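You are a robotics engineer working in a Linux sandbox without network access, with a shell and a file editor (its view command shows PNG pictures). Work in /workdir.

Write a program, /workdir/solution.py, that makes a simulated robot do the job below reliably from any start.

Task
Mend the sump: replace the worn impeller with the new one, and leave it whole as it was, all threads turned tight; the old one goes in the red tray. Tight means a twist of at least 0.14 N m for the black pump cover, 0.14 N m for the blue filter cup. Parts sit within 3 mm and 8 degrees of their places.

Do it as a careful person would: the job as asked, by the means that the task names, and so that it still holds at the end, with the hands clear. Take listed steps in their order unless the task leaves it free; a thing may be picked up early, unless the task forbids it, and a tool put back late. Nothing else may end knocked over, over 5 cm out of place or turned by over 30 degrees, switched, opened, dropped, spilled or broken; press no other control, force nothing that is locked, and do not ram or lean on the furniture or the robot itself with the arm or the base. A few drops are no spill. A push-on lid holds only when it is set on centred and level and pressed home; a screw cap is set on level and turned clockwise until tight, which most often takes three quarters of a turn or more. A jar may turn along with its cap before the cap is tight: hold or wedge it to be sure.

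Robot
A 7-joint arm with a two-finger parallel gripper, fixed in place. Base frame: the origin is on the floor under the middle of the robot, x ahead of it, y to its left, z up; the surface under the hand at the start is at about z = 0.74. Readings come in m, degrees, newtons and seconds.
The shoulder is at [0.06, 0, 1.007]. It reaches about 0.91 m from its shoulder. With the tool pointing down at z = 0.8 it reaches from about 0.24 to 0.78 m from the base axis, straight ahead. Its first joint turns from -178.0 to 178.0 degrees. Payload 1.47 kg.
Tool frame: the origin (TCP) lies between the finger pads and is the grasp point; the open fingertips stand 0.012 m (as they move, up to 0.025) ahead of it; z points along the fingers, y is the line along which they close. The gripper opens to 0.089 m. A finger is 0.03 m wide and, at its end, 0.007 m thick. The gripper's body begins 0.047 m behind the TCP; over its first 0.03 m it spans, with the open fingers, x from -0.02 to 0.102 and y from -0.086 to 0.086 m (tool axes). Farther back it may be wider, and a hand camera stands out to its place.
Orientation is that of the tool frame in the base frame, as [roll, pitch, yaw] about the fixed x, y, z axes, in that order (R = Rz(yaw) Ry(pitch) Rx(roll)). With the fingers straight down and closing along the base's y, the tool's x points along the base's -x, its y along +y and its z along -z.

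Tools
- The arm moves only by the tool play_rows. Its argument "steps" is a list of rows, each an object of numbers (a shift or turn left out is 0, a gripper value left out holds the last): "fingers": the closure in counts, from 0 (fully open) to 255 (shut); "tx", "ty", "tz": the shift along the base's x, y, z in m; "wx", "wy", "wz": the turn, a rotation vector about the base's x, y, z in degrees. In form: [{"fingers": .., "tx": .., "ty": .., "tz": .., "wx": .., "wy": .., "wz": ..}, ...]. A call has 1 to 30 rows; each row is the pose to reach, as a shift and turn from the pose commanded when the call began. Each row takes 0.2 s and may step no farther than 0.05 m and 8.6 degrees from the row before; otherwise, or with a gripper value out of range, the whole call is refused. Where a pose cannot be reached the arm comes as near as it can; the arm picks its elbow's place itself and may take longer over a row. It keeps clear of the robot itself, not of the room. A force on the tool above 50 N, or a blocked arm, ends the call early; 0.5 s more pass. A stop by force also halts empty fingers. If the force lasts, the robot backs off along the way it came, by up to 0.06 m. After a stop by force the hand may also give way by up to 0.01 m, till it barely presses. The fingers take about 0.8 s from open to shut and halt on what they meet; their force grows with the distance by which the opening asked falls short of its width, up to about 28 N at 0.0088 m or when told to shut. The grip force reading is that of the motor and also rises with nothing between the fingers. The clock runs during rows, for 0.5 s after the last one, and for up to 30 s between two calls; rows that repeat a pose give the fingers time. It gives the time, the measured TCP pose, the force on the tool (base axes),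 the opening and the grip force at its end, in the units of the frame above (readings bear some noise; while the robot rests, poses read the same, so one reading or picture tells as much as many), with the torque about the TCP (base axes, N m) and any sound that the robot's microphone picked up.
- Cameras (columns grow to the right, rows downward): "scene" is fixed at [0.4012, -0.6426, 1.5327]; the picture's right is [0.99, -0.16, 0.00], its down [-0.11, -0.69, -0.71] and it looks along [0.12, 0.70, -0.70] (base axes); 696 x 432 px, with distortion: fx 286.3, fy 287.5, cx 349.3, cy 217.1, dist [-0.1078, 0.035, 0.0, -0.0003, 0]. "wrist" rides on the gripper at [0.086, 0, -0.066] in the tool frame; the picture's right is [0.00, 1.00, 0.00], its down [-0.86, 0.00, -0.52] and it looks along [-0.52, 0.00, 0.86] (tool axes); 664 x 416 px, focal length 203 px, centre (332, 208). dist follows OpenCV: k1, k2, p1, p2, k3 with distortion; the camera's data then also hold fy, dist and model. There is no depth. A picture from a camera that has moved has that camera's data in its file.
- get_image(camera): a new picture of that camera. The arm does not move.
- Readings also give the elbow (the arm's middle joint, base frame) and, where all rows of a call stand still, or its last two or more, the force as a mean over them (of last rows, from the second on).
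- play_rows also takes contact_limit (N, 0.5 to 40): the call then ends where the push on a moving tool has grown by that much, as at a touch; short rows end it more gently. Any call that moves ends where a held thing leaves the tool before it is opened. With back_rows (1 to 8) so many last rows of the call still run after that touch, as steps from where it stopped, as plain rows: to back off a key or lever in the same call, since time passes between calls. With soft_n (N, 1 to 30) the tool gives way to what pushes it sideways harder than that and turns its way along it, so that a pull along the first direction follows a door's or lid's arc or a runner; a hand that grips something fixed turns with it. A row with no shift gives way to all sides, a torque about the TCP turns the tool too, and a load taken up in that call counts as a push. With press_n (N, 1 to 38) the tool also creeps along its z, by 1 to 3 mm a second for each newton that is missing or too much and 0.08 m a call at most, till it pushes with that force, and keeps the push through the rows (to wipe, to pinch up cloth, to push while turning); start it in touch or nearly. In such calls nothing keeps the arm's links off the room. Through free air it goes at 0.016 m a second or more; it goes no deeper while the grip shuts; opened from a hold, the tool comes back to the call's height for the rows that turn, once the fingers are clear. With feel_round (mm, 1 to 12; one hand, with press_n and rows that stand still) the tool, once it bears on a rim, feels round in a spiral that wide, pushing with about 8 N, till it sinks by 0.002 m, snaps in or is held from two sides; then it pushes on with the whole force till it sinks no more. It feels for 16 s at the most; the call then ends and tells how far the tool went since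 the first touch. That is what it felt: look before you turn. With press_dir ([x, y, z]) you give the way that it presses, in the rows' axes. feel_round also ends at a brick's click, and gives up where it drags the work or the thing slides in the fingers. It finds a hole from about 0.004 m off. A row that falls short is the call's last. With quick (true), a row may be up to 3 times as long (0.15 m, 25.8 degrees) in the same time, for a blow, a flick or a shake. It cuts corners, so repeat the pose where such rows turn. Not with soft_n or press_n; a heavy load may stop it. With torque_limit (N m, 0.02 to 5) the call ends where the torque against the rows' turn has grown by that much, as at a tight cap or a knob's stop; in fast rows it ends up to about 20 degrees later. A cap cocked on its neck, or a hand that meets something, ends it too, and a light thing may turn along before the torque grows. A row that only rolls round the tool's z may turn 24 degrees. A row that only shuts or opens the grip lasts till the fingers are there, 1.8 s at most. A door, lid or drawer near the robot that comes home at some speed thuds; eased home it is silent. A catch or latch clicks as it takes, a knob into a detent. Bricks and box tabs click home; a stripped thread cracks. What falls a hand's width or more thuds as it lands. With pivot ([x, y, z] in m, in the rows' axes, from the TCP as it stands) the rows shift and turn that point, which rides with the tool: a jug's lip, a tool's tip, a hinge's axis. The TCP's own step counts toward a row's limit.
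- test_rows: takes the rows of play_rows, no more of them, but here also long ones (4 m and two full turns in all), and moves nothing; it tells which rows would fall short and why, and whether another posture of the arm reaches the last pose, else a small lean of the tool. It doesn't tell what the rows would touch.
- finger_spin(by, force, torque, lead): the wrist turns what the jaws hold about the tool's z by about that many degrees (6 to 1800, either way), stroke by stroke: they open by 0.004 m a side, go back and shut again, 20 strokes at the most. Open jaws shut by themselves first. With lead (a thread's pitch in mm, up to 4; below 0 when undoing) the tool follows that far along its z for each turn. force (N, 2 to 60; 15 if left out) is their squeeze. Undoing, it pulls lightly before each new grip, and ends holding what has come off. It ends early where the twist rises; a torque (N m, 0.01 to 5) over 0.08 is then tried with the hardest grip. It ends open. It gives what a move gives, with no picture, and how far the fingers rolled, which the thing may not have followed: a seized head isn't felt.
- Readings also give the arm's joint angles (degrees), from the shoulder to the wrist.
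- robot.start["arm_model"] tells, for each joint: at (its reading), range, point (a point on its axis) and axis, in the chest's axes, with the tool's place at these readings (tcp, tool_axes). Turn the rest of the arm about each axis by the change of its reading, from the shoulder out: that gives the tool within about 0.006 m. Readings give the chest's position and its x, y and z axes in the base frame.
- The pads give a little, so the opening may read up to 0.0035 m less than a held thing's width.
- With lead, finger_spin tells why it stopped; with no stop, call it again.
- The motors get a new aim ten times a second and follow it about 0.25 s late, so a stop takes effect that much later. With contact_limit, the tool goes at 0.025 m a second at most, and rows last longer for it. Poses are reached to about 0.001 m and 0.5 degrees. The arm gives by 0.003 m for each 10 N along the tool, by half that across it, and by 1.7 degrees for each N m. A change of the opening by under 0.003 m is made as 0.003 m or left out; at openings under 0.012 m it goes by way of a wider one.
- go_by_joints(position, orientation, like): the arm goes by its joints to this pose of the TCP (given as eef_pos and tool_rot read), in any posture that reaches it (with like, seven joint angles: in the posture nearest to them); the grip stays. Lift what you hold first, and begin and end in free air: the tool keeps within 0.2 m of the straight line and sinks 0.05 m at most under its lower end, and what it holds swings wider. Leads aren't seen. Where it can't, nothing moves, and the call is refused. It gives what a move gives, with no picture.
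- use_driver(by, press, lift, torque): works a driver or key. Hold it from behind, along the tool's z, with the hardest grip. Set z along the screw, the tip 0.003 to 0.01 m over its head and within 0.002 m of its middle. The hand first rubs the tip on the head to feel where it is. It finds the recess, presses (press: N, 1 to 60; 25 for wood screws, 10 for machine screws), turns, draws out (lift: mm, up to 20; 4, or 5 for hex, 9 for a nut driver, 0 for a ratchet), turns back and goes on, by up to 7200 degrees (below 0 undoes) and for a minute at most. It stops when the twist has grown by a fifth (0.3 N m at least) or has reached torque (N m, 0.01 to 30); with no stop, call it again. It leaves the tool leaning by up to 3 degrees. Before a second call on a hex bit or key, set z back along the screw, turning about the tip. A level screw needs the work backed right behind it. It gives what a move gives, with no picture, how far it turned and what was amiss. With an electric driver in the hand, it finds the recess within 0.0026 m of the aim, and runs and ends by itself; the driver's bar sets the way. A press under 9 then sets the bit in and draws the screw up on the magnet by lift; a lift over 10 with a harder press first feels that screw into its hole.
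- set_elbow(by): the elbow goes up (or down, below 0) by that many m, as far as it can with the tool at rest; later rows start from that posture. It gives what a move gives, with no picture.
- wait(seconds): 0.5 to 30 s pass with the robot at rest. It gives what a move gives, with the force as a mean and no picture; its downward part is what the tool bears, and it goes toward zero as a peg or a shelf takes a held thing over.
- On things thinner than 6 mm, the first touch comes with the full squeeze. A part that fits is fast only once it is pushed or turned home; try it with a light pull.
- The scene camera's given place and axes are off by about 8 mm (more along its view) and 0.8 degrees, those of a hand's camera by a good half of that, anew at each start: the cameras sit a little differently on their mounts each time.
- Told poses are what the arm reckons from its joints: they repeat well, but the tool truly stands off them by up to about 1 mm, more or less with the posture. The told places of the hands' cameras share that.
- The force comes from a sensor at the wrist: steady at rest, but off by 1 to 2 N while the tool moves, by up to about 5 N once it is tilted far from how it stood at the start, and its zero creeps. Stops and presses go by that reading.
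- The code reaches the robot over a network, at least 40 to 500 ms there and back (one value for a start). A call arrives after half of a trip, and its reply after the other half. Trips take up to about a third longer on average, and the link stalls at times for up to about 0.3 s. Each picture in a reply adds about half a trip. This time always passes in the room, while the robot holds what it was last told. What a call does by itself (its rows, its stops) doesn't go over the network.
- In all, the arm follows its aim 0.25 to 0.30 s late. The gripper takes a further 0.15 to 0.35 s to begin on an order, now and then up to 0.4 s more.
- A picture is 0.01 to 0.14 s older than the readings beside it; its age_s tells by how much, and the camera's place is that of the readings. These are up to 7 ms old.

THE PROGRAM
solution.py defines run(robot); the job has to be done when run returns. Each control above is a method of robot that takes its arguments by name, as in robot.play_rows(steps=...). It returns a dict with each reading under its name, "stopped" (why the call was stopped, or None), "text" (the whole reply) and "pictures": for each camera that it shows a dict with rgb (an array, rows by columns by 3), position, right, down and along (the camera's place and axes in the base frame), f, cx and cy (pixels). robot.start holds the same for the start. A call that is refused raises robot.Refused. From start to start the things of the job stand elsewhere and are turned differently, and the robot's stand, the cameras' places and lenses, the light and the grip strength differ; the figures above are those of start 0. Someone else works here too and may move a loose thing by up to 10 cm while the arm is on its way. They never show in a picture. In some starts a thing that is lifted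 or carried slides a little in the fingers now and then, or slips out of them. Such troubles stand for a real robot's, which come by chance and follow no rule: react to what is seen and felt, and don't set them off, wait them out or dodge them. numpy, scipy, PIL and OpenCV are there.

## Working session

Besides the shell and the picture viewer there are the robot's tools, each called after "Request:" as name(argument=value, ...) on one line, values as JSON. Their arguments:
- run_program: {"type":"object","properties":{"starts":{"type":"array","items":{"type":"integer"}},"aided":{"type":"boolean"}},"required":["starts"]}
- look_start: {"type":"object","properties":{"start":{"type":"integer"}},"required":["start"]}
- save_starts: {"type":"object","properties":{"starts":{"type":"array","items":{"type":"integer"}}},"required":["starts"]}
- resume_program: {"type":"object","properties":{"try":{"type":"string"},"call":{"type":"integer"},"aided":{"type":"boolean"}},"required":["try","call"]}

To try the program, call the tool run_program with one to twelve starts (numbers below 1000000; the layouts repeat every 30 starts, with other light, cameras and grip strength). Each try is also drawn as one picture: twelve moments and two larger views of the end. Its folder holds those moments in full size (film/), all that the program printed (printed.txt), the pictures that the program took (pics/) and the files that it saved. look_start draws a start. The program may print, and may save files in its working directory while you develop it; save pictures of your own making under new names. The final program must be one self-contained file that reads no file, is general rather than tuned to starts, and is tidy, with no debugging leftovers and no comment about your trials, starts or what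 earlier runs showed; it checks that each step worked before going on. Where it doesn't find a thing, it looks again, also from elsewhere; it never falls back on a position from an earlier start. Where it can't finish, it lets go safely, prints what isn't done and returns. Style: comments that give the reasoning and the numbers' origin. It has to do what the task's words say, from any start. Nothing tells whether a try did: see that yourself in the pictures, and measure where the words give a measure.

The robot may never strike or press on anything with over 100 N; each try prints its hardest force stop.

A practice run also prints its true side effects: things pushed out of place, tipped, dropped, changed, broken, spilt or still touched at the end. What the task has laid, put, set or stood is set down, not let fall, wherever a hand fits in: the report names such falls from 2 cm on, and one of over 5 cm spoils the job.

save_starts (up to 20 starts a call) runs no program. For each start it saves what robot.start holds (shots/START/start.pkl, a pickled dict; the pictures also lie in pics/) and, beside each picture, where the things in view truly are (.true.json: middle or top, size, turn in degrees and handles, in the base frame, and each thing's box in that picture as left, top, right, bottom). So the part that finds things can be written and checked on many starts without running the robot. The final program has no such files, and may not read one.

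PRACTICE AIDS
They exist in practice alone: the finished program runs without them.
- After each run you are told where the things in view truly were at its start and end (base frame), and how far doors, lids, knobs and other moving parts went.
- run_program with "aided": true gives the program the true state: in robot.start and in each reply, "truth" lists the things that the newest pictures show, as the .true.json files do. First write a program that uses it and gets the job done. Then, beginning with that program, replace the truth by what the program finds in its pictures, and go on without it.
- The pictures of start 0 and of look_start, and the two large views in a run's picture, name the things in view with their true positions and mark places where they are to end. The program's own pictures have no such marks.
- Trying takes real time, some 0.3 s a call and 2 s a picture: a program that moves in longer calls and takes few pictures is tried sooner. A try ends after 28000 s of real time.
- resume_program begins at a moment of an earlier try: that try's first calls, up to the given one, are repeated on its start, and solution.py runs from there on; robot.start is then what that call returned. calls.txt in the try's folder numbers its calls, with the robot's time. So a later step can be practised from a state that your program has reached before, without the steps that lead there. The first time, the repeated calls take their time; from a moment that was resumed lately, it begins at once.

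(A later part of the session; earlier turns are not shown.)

View /tmp/m_scene0.png

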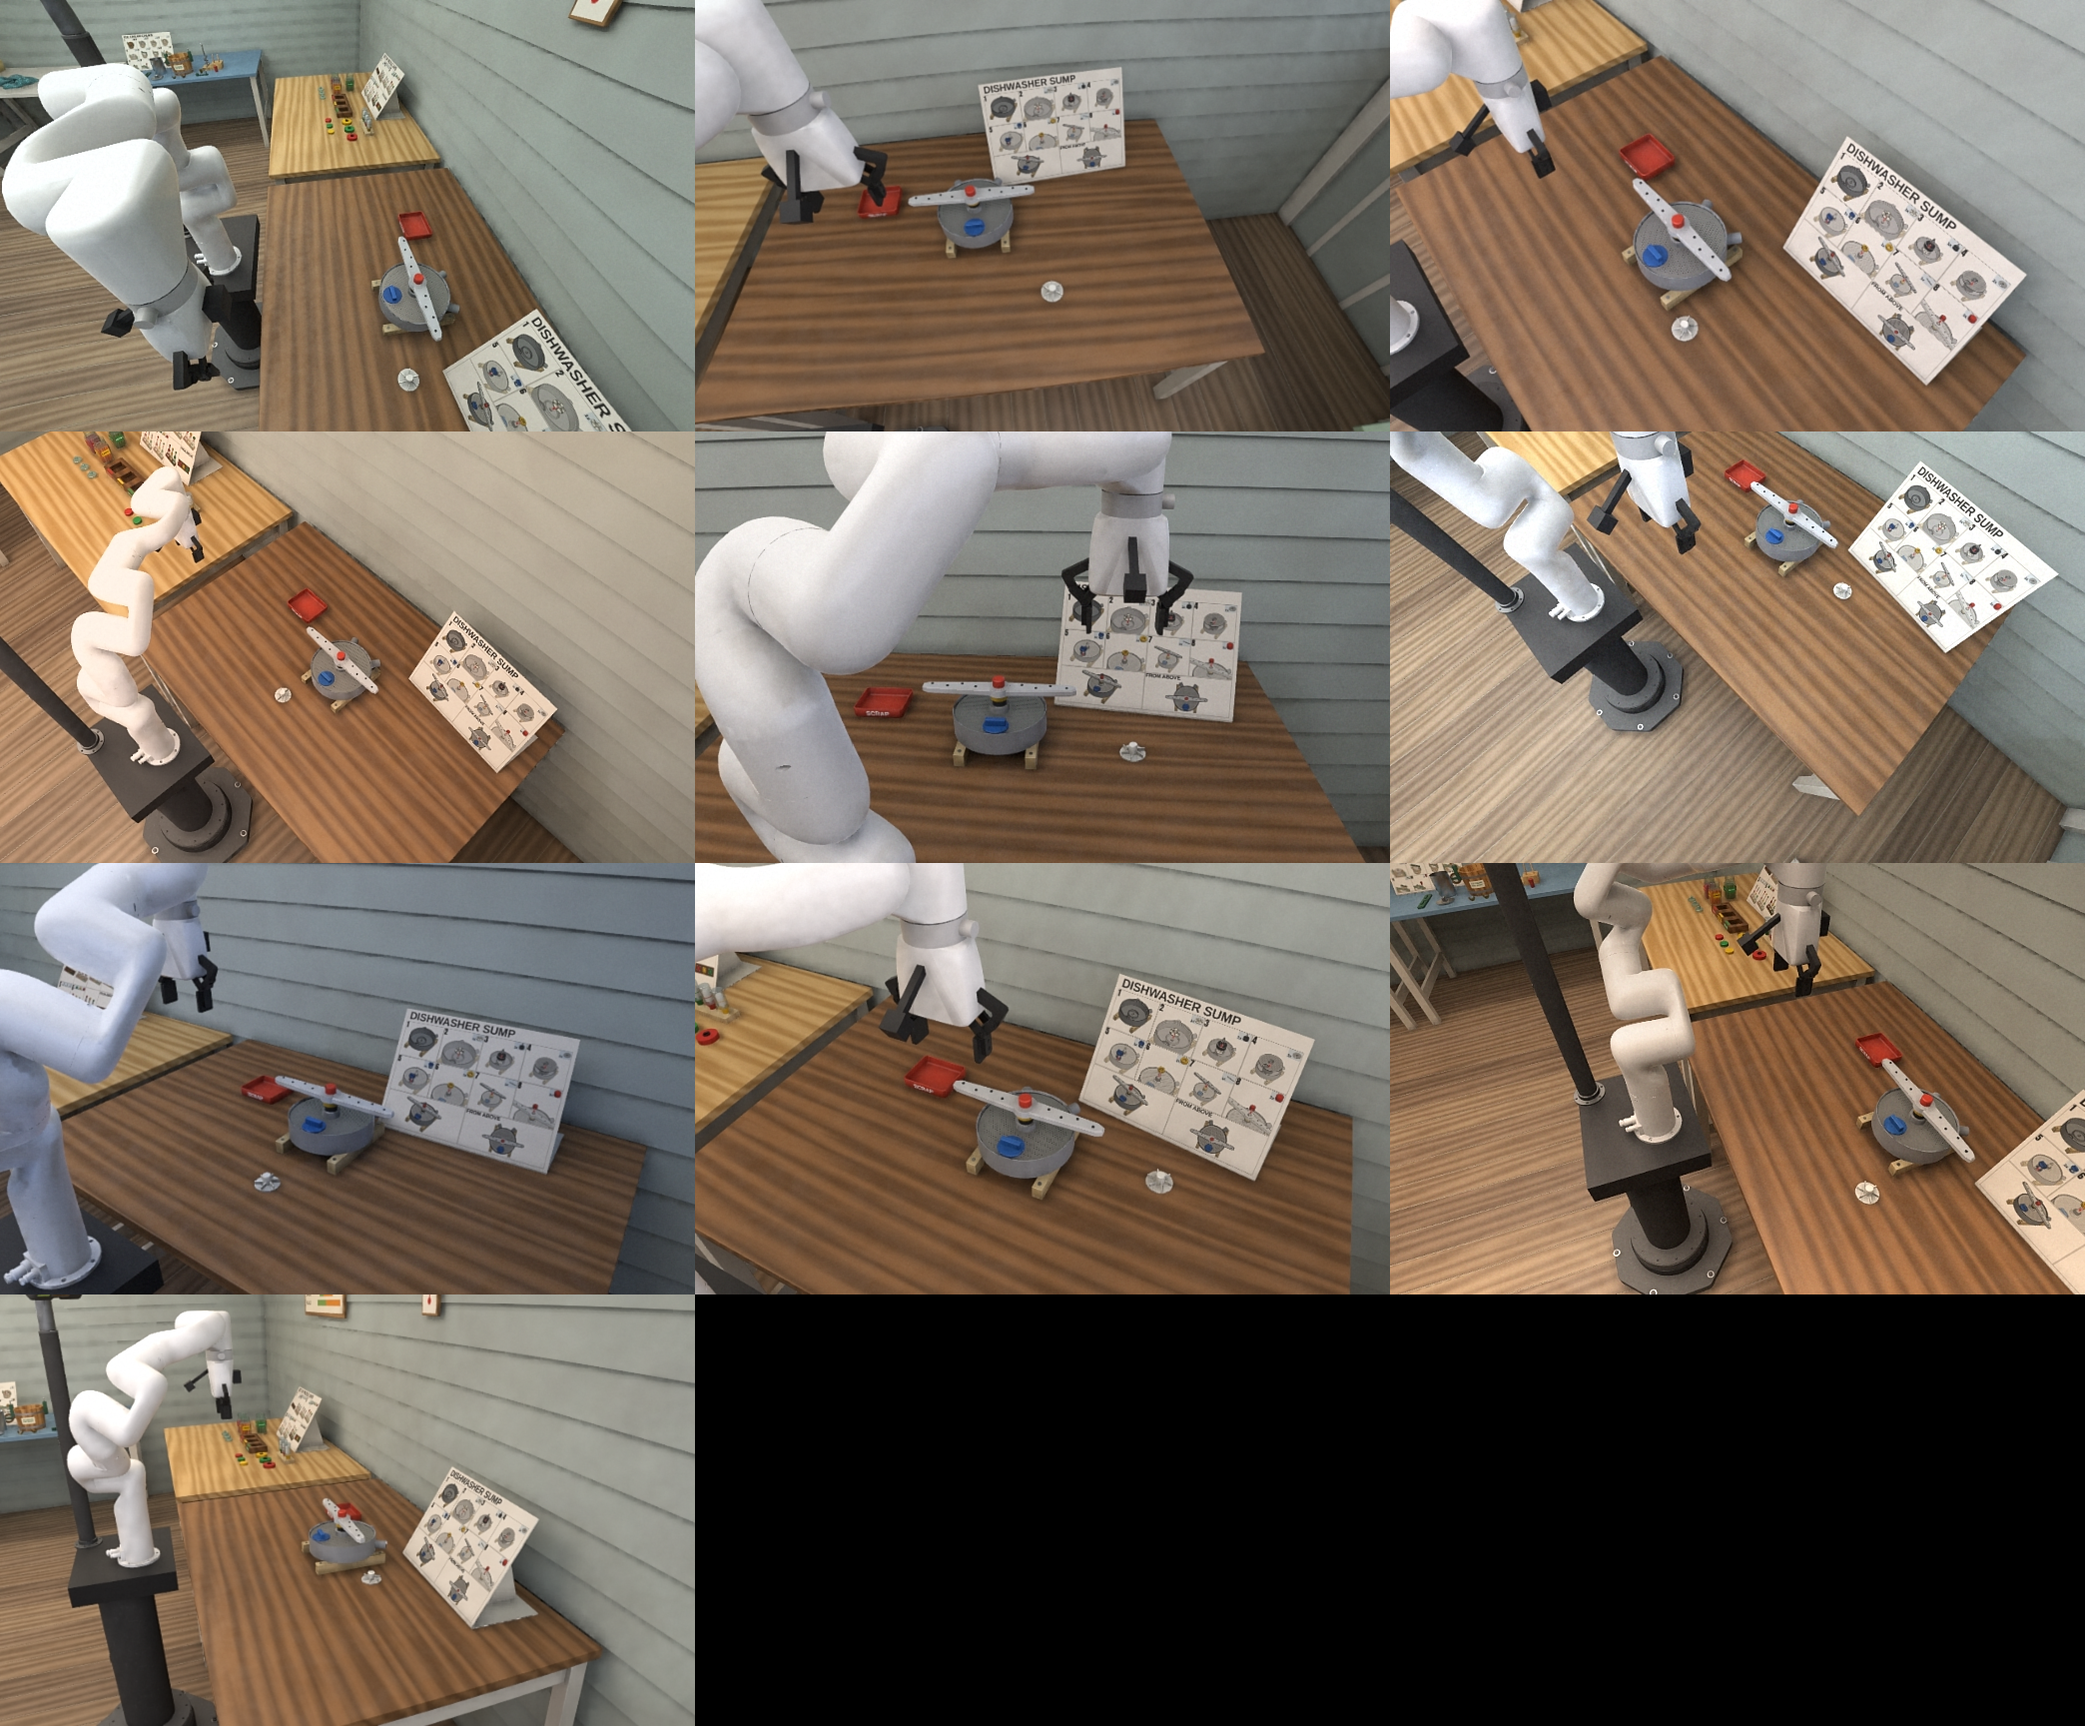

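View /tmp/m_wrist0.png

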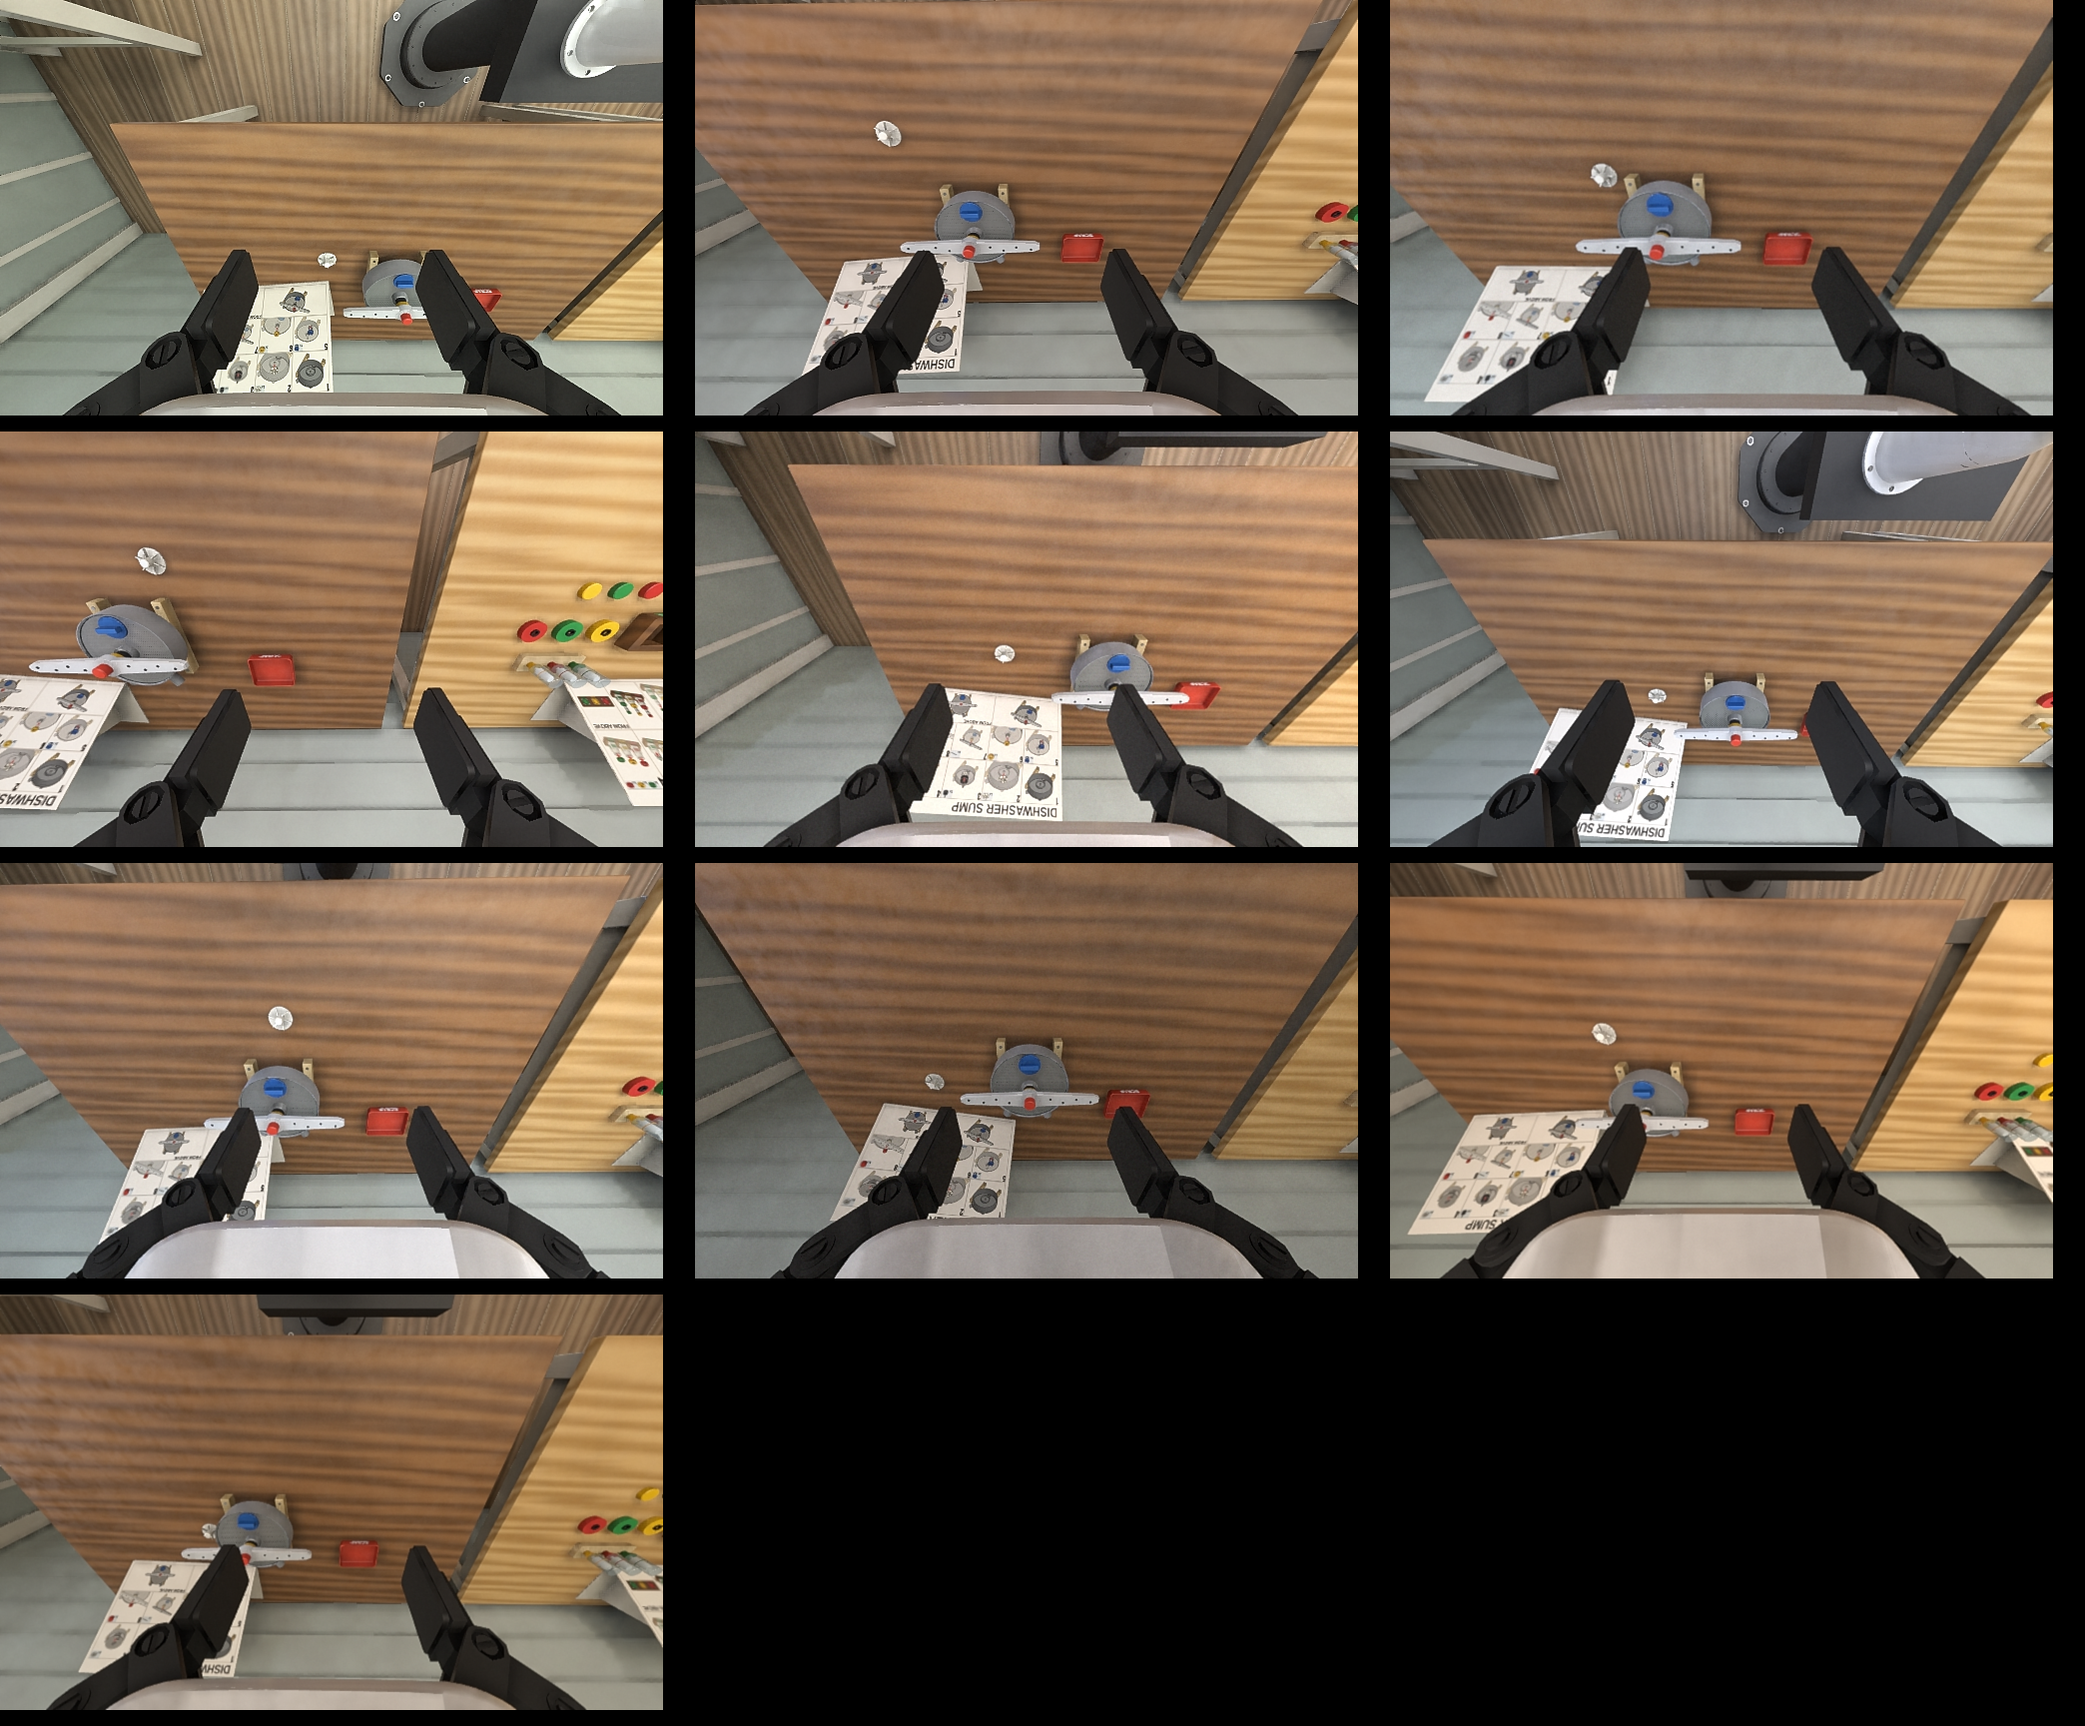

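```bash
cd /workdir; cat > cams.py <<'E'
import json,pickle,numpy as np
from scipy.spatial.transform import Rotation as Ro
for s in range(30):
    d=pickle.load(open(f'shots/{s}/start.pkl','rb'))
    R=Ro.from_euler('xyz',d['tool_rot'],degrees=True).as_matrix()
    p=d['pictures']['wrist']
    print(s,np.round(R.T@(p['position']-d['eef_pos']),4),np.round(R.T@p['along'],3),np.round(R.T@p['right'],3),p['f'],p['cx'],p['cy'],p.get('dist'),d['joint angles'])
E
python3 cams.py
```

```text
0 [ 0.0869 -0.0004 -0.0652] [-0.516  0.001  0.857] [ 0.001  1.    -0.001] 202.6 332.0 208.0 None [-68.6, 0.3, -2.0, 92.0, 0.0, 87.6, 109.5]
1 [ 0.0863 -0.0003 -0.0657] [-0.517  0.001  0.856] [ 0.001  1.    -0.   ] 202.6 332.0 208.0 None [-41.1, -8.9, 7.1, 94.9, 1.1, 94.0, 145.9]
2 [ 0.0865  0.0007 -0.065 ] [-0.518 -0.001  0.855] [-0.001  1.     0.001] 202.6 332.0 208.0 None [-45.5, -12.1, 24.0, 105.6, 4.9, 85.5, 157.7]
3 [ 0.0861 -0.0001 -0.0654] [-0.517 -0.002  0.856] [-0.001  1.     0.002] 202.6 332.0 208.0 None [24.1, 2.9, 8.8, 84.6, -0.5, 92.5, -147.1]
4 [ 0.0859 -0.0001 -0.0652] [-0.518  0.002  0.856] [ 0.001  1.    -0.002] 202.6 332.0 208.0 None [-32.7, -10.3, -8.5, 99.3, -1.6, 90.9, 138.9]
5 [ 0.086   0.0004 -0.0651] [-0.518 -0.001  0.855] [-0.001  1.     0.   ] 202.6 332.0 208.0 None [-59.4, -23.8, 0.1, 112.5, 0.0, 91.2, 120.7]
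6 [ 0.0861 -0.0005 -0.0655] [-0.517  0.001  0.856] [ 0.     1.    -0.001] 202.6 332.0 208.0 None [71.8, -47.4, -43.0, 112.4, -31.3, 103.9, -148.8]
7 [ 0.0869 -0.     -0.0652] [-0.517  0.     0.856] [0. 1. 0.] 202.6 332.0 208.0 None [-34.9, -0.4, 0.1, 84.0, -0.1, 96.3, 145.2]
8 [ 0.0844 -0.0002 -0.0625] [-0.516 -0.001  0.856] [-0.001  1.     0.   ] 202.6 332.0 208.0 None [-91.9, -51.4, 40.7, 111.2, 32.7, 109.1, 128.1]
9 [ 0.0866 -0.0002 -0.0654] [-0.518  0.     0.855] [0.002 1.    0.001] 202.6 332.0 208.0 None [76.5, -50.4, -37.6, 109.6, -30.1, 110.8, -141.3]
10 [ 0.0864  0.0004 -0.0651] [-0.517 -0.001  0.856] [-0.001  1.     0.001] 202.6 332.0 208.0 None [-71.5, -11.0, 0.1, 98.3, 0.0, 92.8, 108.6]
11 [ 0.0862  0.0003 -0.065 ] [-0.516  0.002  0.857] [ 0.001  1.    -0.002] 202.6 332.0 208.0 None [68.8, -47.5, -43.2, 111.7, -31.4, 104.5, -152.2]
12 [ 0.0864  0.0003 -0.0655] [-0.518  0.     0.856] [-0.001  1.    -0.001] 202.6 332.0 208.0 None [-62.2, -8.4, 0.2, 97.2, 0.0, 91.2, 118.0]
13 [ 0.0862 -0.0003 -0.0652] [-0.518  0.001  0.856] [ 0.002  1.    -0.   ] 202.6 332.0 208.0 None [-68.5, -21.3, -0.5, 117.9, -0.1, 83.2, 110.9]
14 [ 0.0867 -0.0005 -0.065 ] [-0.517  0.     0.856] [0.001 1.    0.001] 202.6 332.0 208.0 None [-30.2, -0.2, -1.4, 99.2, 0.0, 81.0, 148.4]
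15 [ 0.0865  0.0003 -0.0653] [-0.515  0.001  0.857] [0.001 1.    0.   ] 202.6 332.0 208.0 None [81.3, -40.4, -40.4, 107.7, -25.7, 103.7, -138.1]
16 [ 0.0864  0.0003 -0.0653] [-0.517  0.     0.856] [ 0.001  1.    -0.   ] 202.6 332.0 208.0 None [-15.8, 2.3, -11.0, 81.3, 0.4, 96.3, 153.3]
17 [ 0.086   0.0001 -0.0654] [-0.517  0.     0.856] [-0.001  1.    -0.001] 202.6 332.0 208.0 None [-51.0, -6.0, -1.2, 100.5, -0.2, 85.5, 127.8]
18 [ 0.0863  0.0001 -0.0654] [-0.519 -0.001  0.855] [-0.002  1.    -0.   ] 202.6 332.0 208.0 None [-42.7, -16.0, 23.4, 115.3, 6.4, 79.5, 158.7]
19 [ 0.0867 -0.0004 -0.0652] [-0.518  0.002  0.856] [ 0.     1.    -0.002] 202.6 332.0 208.0 None [-35.6, -27.5, 15.0, 114.0, 6.9, 92.6, 158.0]
20 [ 0.0871 -0.0001 -0.0653] [-0.518 -0.001  0.856] [-0.002  1.     0.   ] 202.6 332.0 208.0 None [81.5, -61.0, -47.7, 123.4, -41.6, 102.9, -137.8]
21 [ 0.0867 -0.0003 -0.0652] [-0.518 -0.     0.856] [-0.002  1.    -0.001] 202.6 332.0 208.0 None [-86.4, -54.7, 32.0, 116.6, 27.6, 111.0, 124.1]
22 [ 0.0867 -0.     -0.0656] [-0.517 -0.001  0.856] [-0.001  1.     0.001] 202.6 332.0 208.0 None [-70.3, 4.1, -0.1, 96.0, 0.0, 79.9, 109.4]
23 [ 0.0864 -0.0003 -0.0654] [-0.517 -0.001  0.856] [-0.001  1.     0.   ] 202.6 332.0 208.0 None [-9.0, 3.7, -20.7, 81.1, 1.4, 95.2, 150.4]
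24 [ 0.0862  0.0003 -0.0655] [-0.516 -0.     0.857] [0. 1. 0.] 202.6 332.0 208.0 None [-53.9, -29.5, 0.4, 127.3, 0.2, 82.2, 126.4]
25 [ 0.0868 -0.0003 -0.0654] [-0.517 -0.     0.856] [0.    1.    0.001] 202.6 332.0 208.0 None [80.6, -42.6, -41.0, 117.0, -26.8, 97.1, -135.5]
26 [ 0.0862 -0.     -0.0653] [-0.517 -0.001  0.856] [-0.002  1.     0.   ] 202.6 332.0 208.0 None [-45.7, 1.1, -2.4, 92.0, 0.0, 86.8, 132.0]
27 [ 0.086  0.    -0.065] [-0.517 -0.     0.856] [0.    1.    0.001] 202.6 332.0 208.0 None [-93.1, -43.9, 46.9, 118.2, 30.5, 94.6, 127.1]
28 [ 0.0866  0.0007 -0.0653] [-0.517 -0.001  0.856] [-0.     1.     0.001] 202.6 332.0 208.0 None [-39.4, -20.2, 17.7, 103.5, 6.0, 95.8, 157.9]
29 [ 0.0865  0.0003 -0.0654] [-0.519  0.     0.855] [ 0.  1. -0.] 202.6 332.0 208.0 None [-38.8, -17.5, 16.0, 103.3, 4.8, 93.6, 156.8]
```

```bash
mkdir -p /workdir/dev; cd /workdir; cat > dev/lib.py <<'E'
import numpy as np, pickle, json
from scipy.spatial.transform import Rotation as Ro
def down(yaw):
    """tool pointing down; yaw = heading of the tool's x (camera side) in degrees"""
    return Ro.from_euler('xyz',[180,0,yaw],degrees=True)
class Arm:
    def __init__(s,robot):
        s.r=robot; s.last=robot.start; s.sync(); s.n=0
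    def sync(s):
        s.p=np.array(s.last['eef_pos'],float); s.R=Ro.from_euler('xyz',s.last['tool_rot'],degrees=True)
    @property
    def pos(s): return np.array(s.last['eef_pos'],float)
    @property
    def rot(s): return Ro.from_euler('xyz',s.last['tool_rot'],degrees=True)
    def show(s,tag,full=False):
        l=s.last
        print(tag,'t',l['t'],'p',l['eef_pos'],'r',l['tool_rot'],'F',l['contact_force'],'M',l['moment'],'gap',l['finger_gap'],'ff',l['finger_force'],'stop',l['stopped'])
        if full: print('   ',l['text'].replace('\n',' | '))
    def go(s,p=None,R=None,step=0.04,astep=8,fingers=None,hold=0,**kw):
        p=s.p if p is None else np.array(p,float); R=s.R if R is None else R
        while True:
            d=p-s.p; w=np.degrees((R*s.R.inv()).as_rotvec())
            n=max(1,int(np.ceil(max(np.linalg.norm(d)/step,np.linalg.norm(w)/astep))))
            m=min(n,30-hold)
            rows=[]
            for i in list(range(1,m+1))+[m]*hold:
                f=i/n
                r=dict(zip(('tx','ty','tz','wx','wy','wz'),map(float,np.r_[d*f,w*f])))
                if fingers is not None: r['fingers']=fingers
                rows.append(r)
            s.last=s.r.play_rows(steps=rows,**kw)
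            if s.last['stopped']:
                s.sync(); return s.last
            s.p=s.p+d*m/n; s.R=Ro.from_rotvec(np.radians(w*m/n))*s.R
            if m==n: return s.last
    def grip(s,c,n=1):
        s.last=s.r.play_rows(steps=[{'fingers':c}]*n); return s.last
    def snap(s,name,cam='wrist'):
        r=s.r.get_image(camera=cam); p=r['pictures'][cam]
        from PIL import Image
        Image.fromarray(p['rgb']).save(f'{name}.png')
        pickle.dump(dict(pic=p,last={k:v for k,v in s.last.items() if k!='pictures'},truth=r.get('truth')),open(f'{name}.pkl','wb'))
        return r
    def cam_at(s,target,dist,R):
        """TCP position that puts target on the camera's axis at dist"""
        c=R.apply([0.086,0,-0.066]); a=R.apply([-0.517,0,0.856])
        return np.array(target)-a*dist-c
def truth(robot):
    return {t['name']:t for t in robot.start['truth']} if isinstance(robot.start['truth'],list) else robot.start['truth']
E
cat > dev/e1.py <<'E'
def run(robot):
    a=Arm(robot)
    print(robot.start['truth'])
    S=np.array([0.65,-0.26,0.83])
    a.go([0.5,-0.26,1.1],down(180)); a.show('a',True); print(a.last.keys(), a.last['pictures'].keys())
    R=Ro.from_euler('y',-40,degrees=True)*down(180)
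    for i,(y,z) in enumerate([(-0.50,0.97),(-0.60,0.97),(-0.68,0.97)]):
        a.go([0.62,y,z],R); a.show('b',True); a.snap(f'board{i}')
    a.go([0.55,-0.26,1.05],down(180))
    a.go([0.65,-0.26,0.93],down(180)); a.show('c',True); a.snap('s0')
    a.go([0.584,-0.26,0.90],down(180)); a.snap('s1')
    a.go([0.65,-0.26,0.93],down(180))
    a.go([0.65,-0.26,0.93],down(-90)); a.show('c',True);a.snap('s2')
    a.go([0.65,-0.26,0.93],down(0)); a.show('c',True);a.snap('s3')
    a.go([0.65,-0.26,1.0],down(-90)); 
    a.go([0.681,-0.54,1.0],down(-170)); 
    a.go([0.681,-0.54,0.80],down(-170)); a.show('c',True);a.snap('i0')
    a.go([0.72,-0.54,0.90],down(-170)); a.show('c',True);a.snap('i1')
    a.go([0.6,-0.4,1.0],down(-170))
E
cat dev/lib.py dev/e1.py > solution.py
```

```text
(no output)
```

Request:
run_program(starts=[7], aided=true)

```text
start 7: the program ran to its end; ended at 42 s after 24 calls; force stops 1, the hardest at 58 N; side effects: none; picture: runs/004_start7/film.png
truly, at the start (base frame, m): new impeller middle [0.681, -0.54, 0.752], turned 77.0 degrees; steel screen middle [0.65, -0.26, 0.821], turned -90.0 degrees; yellow bearing ring middle [0.65, -0.26, 0.85], turned -90.0 degrees; grey spray arm middle [0.65, -0.26, 0.864], turned -90.0 degrees; black pump cover middle [0.65, -0.26, 0.83], turned -90.0 degrees; blue filter cup middle [0.584, -0.26, 0.805], turned -90.0 degrees; red hub cap middle [0.65, -0.26, 0.882], turned -90.0 degrees; sump tray top [0.76, 0.04, 0.744], turned -90.0 degrees
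truly, at the end (base frame, m): new impeller middle [0.681, -0.54, 0.752], turned 77.0 degrees; steel screen middle [0.65, -0.26, 0.821], turned -90.0 degrees; yellow bearing ring middle [0.65, -0.26, 0.85], turned -84.0 degrees; grey spray arm middle [0.65, -0.26, 0.864], turned -71.0 degrees; black pump cover middle [0.65, -0.26, 0.83], turned -89.0 degrees; blue filter cup middle [0.584, -0.26, 0.805], turned -90.0 degrees; red hub cap middle [0.65, -0.26, 0.882], turned -88.0 degrees; sump tray top [0.76, 0.04, 0.744], turned -90.0 degrees; red tray middle [0.76, 0.04, 0.752], turned -90.0 degrees
| joint angles: [-23.5, 29.9, 10.9, 83.0, -6.1, 67.8, 78.2] | elbow: [0.239, -0.0672, 1.2349] | joints allow a turn about the tool's z of: [100.0, -270.0] | chest position: [0.0001, -0.0, 1.0069] | chest axes: [[1.0, 0.0, -0.0001], [0.0, 1.0, 0.0], [0.0001, 0.0, 1.0]]
c t 27.7 p [0.6496, -0.162, 0.9302] r [179.8, 0.0, -0.1] F [0.1, 0.1, -0.1] M [-0.01, 0.0, 0.01] gap 0.0889 ff 0.0 stop None
    t: 27.7 | eef_pos: [0.6496, -0.162, 0.9302] | tool_rot: [179.8, 0.0, -0.1] | contact_force: [0.1, 0.1, -0.1] | moment: [-0.01, 0.0, 0.01] | finger_gap: 0.0889 | finger_force: 0.0 | joint angles: [-34.8, 31.7, 26.1, 83.0, -14.5, 68.7, -6.7] | elbow: [0.2321, -0.0922, 1.2319] | joints allow a turn about the tool's z of: [190.0, -180.0] | chest position: [0.0001, -0.0, 1.0069] | chest axes: [[1.0, 0.0, 0.0], [0.0, 1.0, 0.0], [0.0, 0.0, 1.0]]
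c t 36.5 p [0.6655, -0.3119, 0.8815] r [178.9, 1.3, -130.9] F [-2.0, 0.4, 4.3] M [0.18, 0.12, 0.09] gap 0.0901 ff 2.4 stop stopped in row 5: the force on the tool passed its limit at 58 N (the readings are from after the stop); the commanded pose is now the measured one
    t: 36.5 | eef_pos: [0.6655, -0.3119, 0.8815] | tool_rot: [178.9, 1.3, -130.9] | contact_force: [-2.0, 0.4, 4.3] | moment: [0.18, 0.12, 0.09] | finger_gap: 0.0901 | finger_force: 2.4 | joint angles: [-28.6, 50.2, 1.7, 56.8, 0.2, 73.9, 103.3] | elbow: [0.288, -0.123, 1.1541] | joints allow a turn about the tool's z of: [80.0, -300.0] | chest position: [-0.0001, 0.0001, 1.0069] | chest axes: [[1.0, 0.0, 0.0002], [0.0, 1.0, -0.0001], [-0.0002, 0.0001, 1.0]] | stops so far: 1, the hardest at 58 N | stopped in row 5: the force on the tool passed its limit at 58 N (the readings are from after the stop); the commanded pose is now the measured one
c t 38.6 p [0.6764, -0.359, 0.8832] r [179.9, 0.5, -139.1] F [-0.4, 0.2, 0.2] M [-0.02, -0.02, 0.01] gap 0.0889 ff 0.2 stop None
    t: 38.6 | eef_pos: [0.6764, -0.359, 0.8832] | tool_rot: [179.9, 0.5, -139.1] | contact_force: [-0.4, 0.2, 0.2] | moment: [-0.02, -0.02, 0.01] | finger_gap: 0.0889 | finger_force: 0.2 | joint angles: [-30.5, 68.9, 0.6, 22.9, -0.1, 88.1, 108.8] | elbow: [0.3122, -0.1479, 1.0631] | out of reach, approached as far as the arm can: row 2 (row 2: the arm is stretched; short by 0.031 m and 5.0 degrees) | joints allow a turn about the tool's z of: [70.0, -290.0] | chest position: [0.0001, -0.0, 1.0069] | chest axes: [[1.0, 0.0, 0.0], [0.0, 1.0, 0.0], [0.0, 0.0, 1.0]] | stops so far: 1, the hardest at 58 N
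```

```bash
cd /workdir/runs/004_start7; ls . pics film; cat calls.txt; cut -c1-900 printed.txt
```

```text
.:
board0.pkl
board0.png
board1.pkl
board1.png
board2.pkl
board2.png
calls.txt
film
film.png
i0.pkl
i0.png
i1.pkl
i1.png
pics
printed.txt
s0.pkl
s0.png
s1.pkl
s1.png
s2.pkl
s2.png
s3.pkl
s3.png
solution.py

film:
00_0s.png
01_7s.png
02_7s.png
03_14s.png
04_21s.png
05_21s.png
06_28s.png
07_28s.png
08_35s.png
09_42s.png
10_42s.png
11_42s.png

pics:
000_scene.json
000_scene.png
000_wrist.json
000_wrist.png
003_wrist.json
003_wrist.png
006_wrist.json
006_wrist.png
008_wrist.json
008_wrist.png
012_wrist.json
012_wrist.png
014_wrist.json
014_wrist.png
018_wrist.json
018_wrist.png
021_wrist.json
021_wrist.png
026_wrist.json
026_wrist.png
028_wrist.json
028_wrist.png
1 1.3 s play_rows
2 4.5 s play_rows
3 4.8 s get_image
4 6.8 s play_rows
5 7.1 s get_image
6 9.3 s play_rows
7 9.6 s get_image
8 14.1 s play_rows
9 16.6 s play_rows
10 16.9 s get_image
11 18.5 s play_rows
12 18.8 s get_image
13 20.6 s play_rows
14 23.8 s play_rows
15 24.1 s get_image
16 27.7 s play_rows
17 28.0 s get_image
18 32.4 s play_rows
19 34.6 s play_rows
20 36.5 s play_rows
21 36.8 s get_image
22 38.6 s play_rows
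23 38.9 s get_image
24 41.7 s play_rows
[{'name': 'new impeller', 'centre': [0.681, -0.54, 0.752], 'size': [0.054, 0.054, 0.025], 'yaw': 77.0, 'tilt': 0, 'foot_top_z': [0.74, 0.765]}, {'name': 'steel screen', 'centre': [0.65, -0.26, 0.821], 'size': [0.19, 0.19, 0.018], 'yaw': -90.0, 'tilt': 0, 'foot_top_z': [0.812, 0.83]}, {'name': 'yellow bearing ring', 'centre': [0.65, -0.26, 0.85], 'size': [0.036, 0.036, 0.012], 'yaw': -90.0, 'tilt': 0, 'foot_top_z': [0.844, 0.856]}, {'name': 'grey spray arm', 'centre': [0.65, -0.26, 0.864], 'size': [0.324, 0.047, 0.016], 'yaw': -90.0, 'tilt': 0, 'foot_top_z': [0.856, 0.872]}, {'name': 'black pump cover', 'centre': [0.65, -0.26, 0.83], 'size': [0.082, 0.082, 0.108], 'yaw': -90.0, 'tilt': 0, 'foot_top_z': [0.776, 0.884]}, {'name': 'blue filter cup', 'centre': [0.584, -0.26, 0.805], 'size': [0.054, 0.054, 0.058], 'yaw': -90.0, 'tilt': 0, 'foot_top_z': [0.776, 0.834]}, {'name': 'red hub cap', 
a t 1.3 p [0.5006, -0.26, 1.1002] r [-179.9, -0.1, 180.0] F [-0.1, 0.1, 0.4] M [-0.01, -0.04, 0.0] gap 0.0889 ff 0.1 stop None
    t: 1.3 | eef_pos: [0.5006, -0.26, 1.1002] | tool_rot: [-179.9, -0.1, 180.0] | contact_force: [-0.1, 0.1, 0.4] | moment: [-0.01, -0.04, 0.0] | finger_gap: 0.0889 | finger_force: 0.1 | joint angles: [-32.1, 7.2, 1.8, 86.3, -0.3, 86.5, 149.6] | elbow: [0.1361, -0.0461, 1.291] | joints allow a turn about the tool's z of: [20.0, -320.0] | chest position: [0.0001, -0.0, 1.0069] | chest axes: [[1.0, 0.0, 0.0], [0.0, 1.0, 0.0], [0.0, 0.0, 1.0]]
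dict_keys(['stopped', 'text', 't', 'eef_pos', 'tool_rot', 'contact_force', 'moment', 'finger_gap', 'finger_force', 'joint angles', 'elbow', "joints allow a turn about the tool's z of", 'chest position', 'chest axes', 'truth', 'pictures']) dict_keys([])
b t 4.5 p [0.6205, -0.4997, 0.9705] r [-179.9, 39.8, -179.8] F [-0.4, -0.1, 0.1] M [0.05, -0.06, 0.01] gap 0.0889 ff 0.0 stop None
    t: 4.5 | eef_pos: [0.6205, -0.4997, 0.9705] | tool_rot: [-179.9, 39.8, -179.8] | contact_force: [-0.4, -0.1, 0.1] | moment: [0.05, -0.06, 0.01] | finger_gap: 0.0889 | finger_force: 0.0 | joint angles: [-51.2, 39.8, 4.7, 72.3, 37.0, 45.9, 110.5] | elbow: [0.2058, -0.1749, 1.1991] | joints allow a turn about the tool's z of: [70.0, -320.0] | chest position: [0.0001, -0.0, 1.0069] | chest axes: [[1.0, 0.0, 0.0], [0.0, 1.0, 0.0], [0.0, 0.0, 1.0]]
b t 6.8 p [0.6196, -0.5813, 0.9695] r [179.9, 40.0, 180.0] F [-0.3, 0.1, 0.4] M [0.04, -0.03, 0.0] gap 0.0889 ff 0.0 stop None
    t: 6.8 | eef_pos: [0.6196, -0.5813, 0.9695] | tool_rot: [179.9, 40.0, 180.0] | contact_force: [-0.3, 0.1, 0.4] | moment: [0.04, -0.03, 0.0] | finger_gap: 0.0889 | finger_force: 0.0 | joint angles: [-54.6, 68.0, 3.1, 23.8, 31.6, 66.1, 118.5] | elbow: [0.2308, -0.236, 1.068] | out of reach, approached as far as the arm can: row 3 (row 3: the arm is stretched; short by 0.018 m and 0.0 degrees) | joints allow a turn about the tool's z of: [50.0, -300.0] | chest position: [0.0001, -0.0, 1.0069] | chest axes: [[1.0, -0.0001, 0.0], [0.0001, 1.0, 0.0], [0.0, 0.0, 1.0]]
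b t 9.3 p [0.6193, -0.5823, 0.9687] r [180.0, 40.1, 180.0] F [-0.2, -0.4, 0.7] M [0.08, 0.0, 0.04] gap 0.0889 ff 0.1 stop None
    t: 9.3 | eef_pos: [0.6193, -0.5823, 0.9687] | tool_rot: [180.0, 40.1, 180.0] | contact_force: [-0.2, -0.4, 0.7] | moment: [0.08, 0.0, 0.04] | finger_gap: 0.0889 | finger_force: 0.1 | joint angles: [-54.8, 68.3, 3.3, 23.3, 31.4, 66.2, 118.5] | elbow: [0.2311, -0.236, 1.066] | out of reach, approached as far as the arm can: row 1 (row 1: the arm is stretched; short by 0.026 m and 0.0 degrees) | joints allow a turn about the tool's z of: [50.0, -300.0] | chest position: [0.0001, -0.0, 1.0069] | chest axes: [[1.0, 0.0, 0.0], [0.0, 1.0, 0.0], [0.0, 0.0, 1.0]]
c t 16.6 p [0.6497, -0.1616, 0.9311] r [179.8, 0.0, -180.0] F [0.0, 0.1, -0.2] M [-0.01, -0.01, 0.0] gap 0.0889 ff 0.0 stop None
    t: 16.6 | eef_pos: [0.6497, -0.1616, 0.9311] | tool_rot: [179.8, 0.0, -180.0] | contact_force: [0.0, 0.1, -0.2] | moment: [-0.01, -0.01, 0.0] | finger_gap: 0.0889 | finger_force: 0.0 | joint angles: [-13.2, 29.4, -2.9, 83.0, 1.7, 67.7, 163.6] | elbow: [0.2441, -0.0461, 1.2358] | joints allow a turn about the tool's z of: [10.0, -360.0] | chest position: [0.0001, -0.0, 1.0069] | chest axes: [[1.0, 0.0, 0.0], [0.0, 1.0, 0.0], [0.0, 0.0, 1.0]]
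c t 23.8 p [0.6495, -0.1619, 0.9297] r [179.9, -0.2, -89.9] F [-0.3, 0.2, -0.1] M [-0.03, -0.05, 0.01] gap 0.0889 ff 0.0 stop None
    t: 23.8 | eef_pos: [0.6495, -0.1619, 0.9297] | tool_rot: [179.9, -0.2, -89.9] | contact_force: [-0.3, 0.2, -0.1] | moment: [-0.03, -0.05, 0.01] | finger_gap: 0.0889 | finger_force: 0.0 | joint angles: [-23.5, 29.9, 10.9, 83.0, -6.1, 67.8, 78.2] | elbow: [0.239, -0.0672, 1.2349] | joints allow a turn about the tool's z of: [100.0, -270.0] | chest position: [0.0001, -0.0, 1.0069] | chest axes: [[1.0, 0.0, -0.0001], [0.0, 1.0, 0.0], [0.0001, 0.0, 1.0]]
c t 27.7 p [0.6496, -0.162, 0.9302] r [179.8, 0.0, -0.1] F [0.1, 0.1, -0.1] M [-0.01, 0.0, 0.01] gap 0.0889 ff 0.0 stop None
    t: 27.7 | eef_pos: [0.6496, -0.162, 0.9302] | tool_rot: [179.8, 0.0, -0.1] | contact_force: [0.1, 0.1, -0.1] | moment: [-0.01, 0.0, 0.01] | finger_gap: 0.0889 | finger_force: 0.0 | joint angles: [-34.8, 31.7, 26.1, 83.0, -14.5, 68.7, -6.7] | elbow: [0.2321, -0.0922, 1.2319] | joints allow a turn about the tool's z of: [190.0, -180.0] | chest position: [0.0001, -0.0, 1.0069] | chest axes: [[1.0, 0.0, 0.0], [0.0, 1.0, 0.0], [0.0, 0.0, 1.0]]
c t 36.5 p [0.6655, -0.3119, 0.8815] r [178.9, 1.3, -130.9] F [-2.0, 0.4, 4.3] M [0.18, 0.12, 0.09] gap 0.0901 ff 2.4 stop stopped in row 5: the force on the tool passed its limit at 58 N (the readings are from after the stop); the commanded pose is now the measured one
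    t: 36.5 | eef_pos: [0.6655, -0.3119, 0.8815] | tool_rot: [178.9, 1.3, -130.9] | contact_force: [-2.0, 0.4, 4.3] | moment: [0.18, 0.12, 0.09] | finger_gap: 0.0901 | finger_force: 2.4 | joint angles: [-28.6, 50.2, 1.7, 56.8, 0.2, 73.9, 103.3] | elbow: [0.288, -0.123, 1.1541] | joints allow a turn about the tool's z of: [80.0, -300.0] | chest position: [-0.0001, 0.0001, 1.0069] | chest axes: [[1.0, 0.0, 0.0002], [0.0, 1.0, -0.0001], [-0.0002, 0.0001, 1.0]] | stops so far: 1, the hardest at 58 N | stopped in row 5: the force on the tool passed its limit at 58 N (the readings are from after the stop); the commanded pose is now the measured one
c t 38.6 p [0.6764, -0.359, 0.8832] r [179.9, 0.5, -139.1] F [-0.4, 0.2, 0.2] M [-0.02, -0.02, 0.01] gap 0.0889 ff 0.2 stop None
    t: 38.6 | eef_pos: [0.6764, -0.359, 0.8832] | tool_rot: [179.9, 0.5, -139.1] | contact_force: [-0.4, 0.2, 0.2] | moment: [-0.02, -0.02, 0.01] | finger_gap: 0.0889 | finger_force: 0.2 | joint angles: [-30.5, 68.9, 0.6, 22.9, -0.1, 88.1, 108.8] | elbow: [0.3122, -0.1479, 1.0631] | out of reach, approached as far as the arm can: row 2 (row 2: the arm is stretched; short by 0.031 m and 5.0 degrees) | joints allow a turn about the tool's z of: [70.0, -290.0] | chest position: [0.0001, -0.0, 1.0069] | chest axes: [[1.0, 0.0, 0.0], [0.0, 1.0, 0.0], [0.0, 0.0, 1.0]] | stops so far: 1, the hardest at 58 N
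```

```bash
cd /workdir/runs/004_start7; cat > /workdir/dev/mont.py <<'E'
import sys
from PIL import Image
out=sys.argv[1]; cols=int(sys.argv[2]); sc=float(sys.argv[3]); fs=sys.argv[4:]
crop=None
if fs[0].startswith('crop='): crop=tuple(map(int,fs[0][5:].split(','))); fs=fs[1:]
ims=[Image.open(f).convert('RGB') for f in fs]
if crop: ims=[i.crop(crop) for i in ims]
ims=[i.resize((int(i.width*sc),int(i.height*sc)),Image.BICUBIC) for i in ims]
w=max(i.width for i in ims);h=max(i.height for i in ims)
W=Image.new('RGB',(w*cols,h*((len(ims)+cols-1)//cols)))
for k,i in enumerate(ims): W.paste(i,((k%cols)*w,(k//cols)*h))
W.save(out)
E
python3 -c "
from PIL import Image
for i in range(2): Image.open(f'board{i}.png').rotate(180).save(f'/tmp/b{i}.png')"
python3 /workdir/dev/mont.py /tmp/m.png 1 2 /tmp/b0.png /tmp/b1.png
```

```text
(no output)
```

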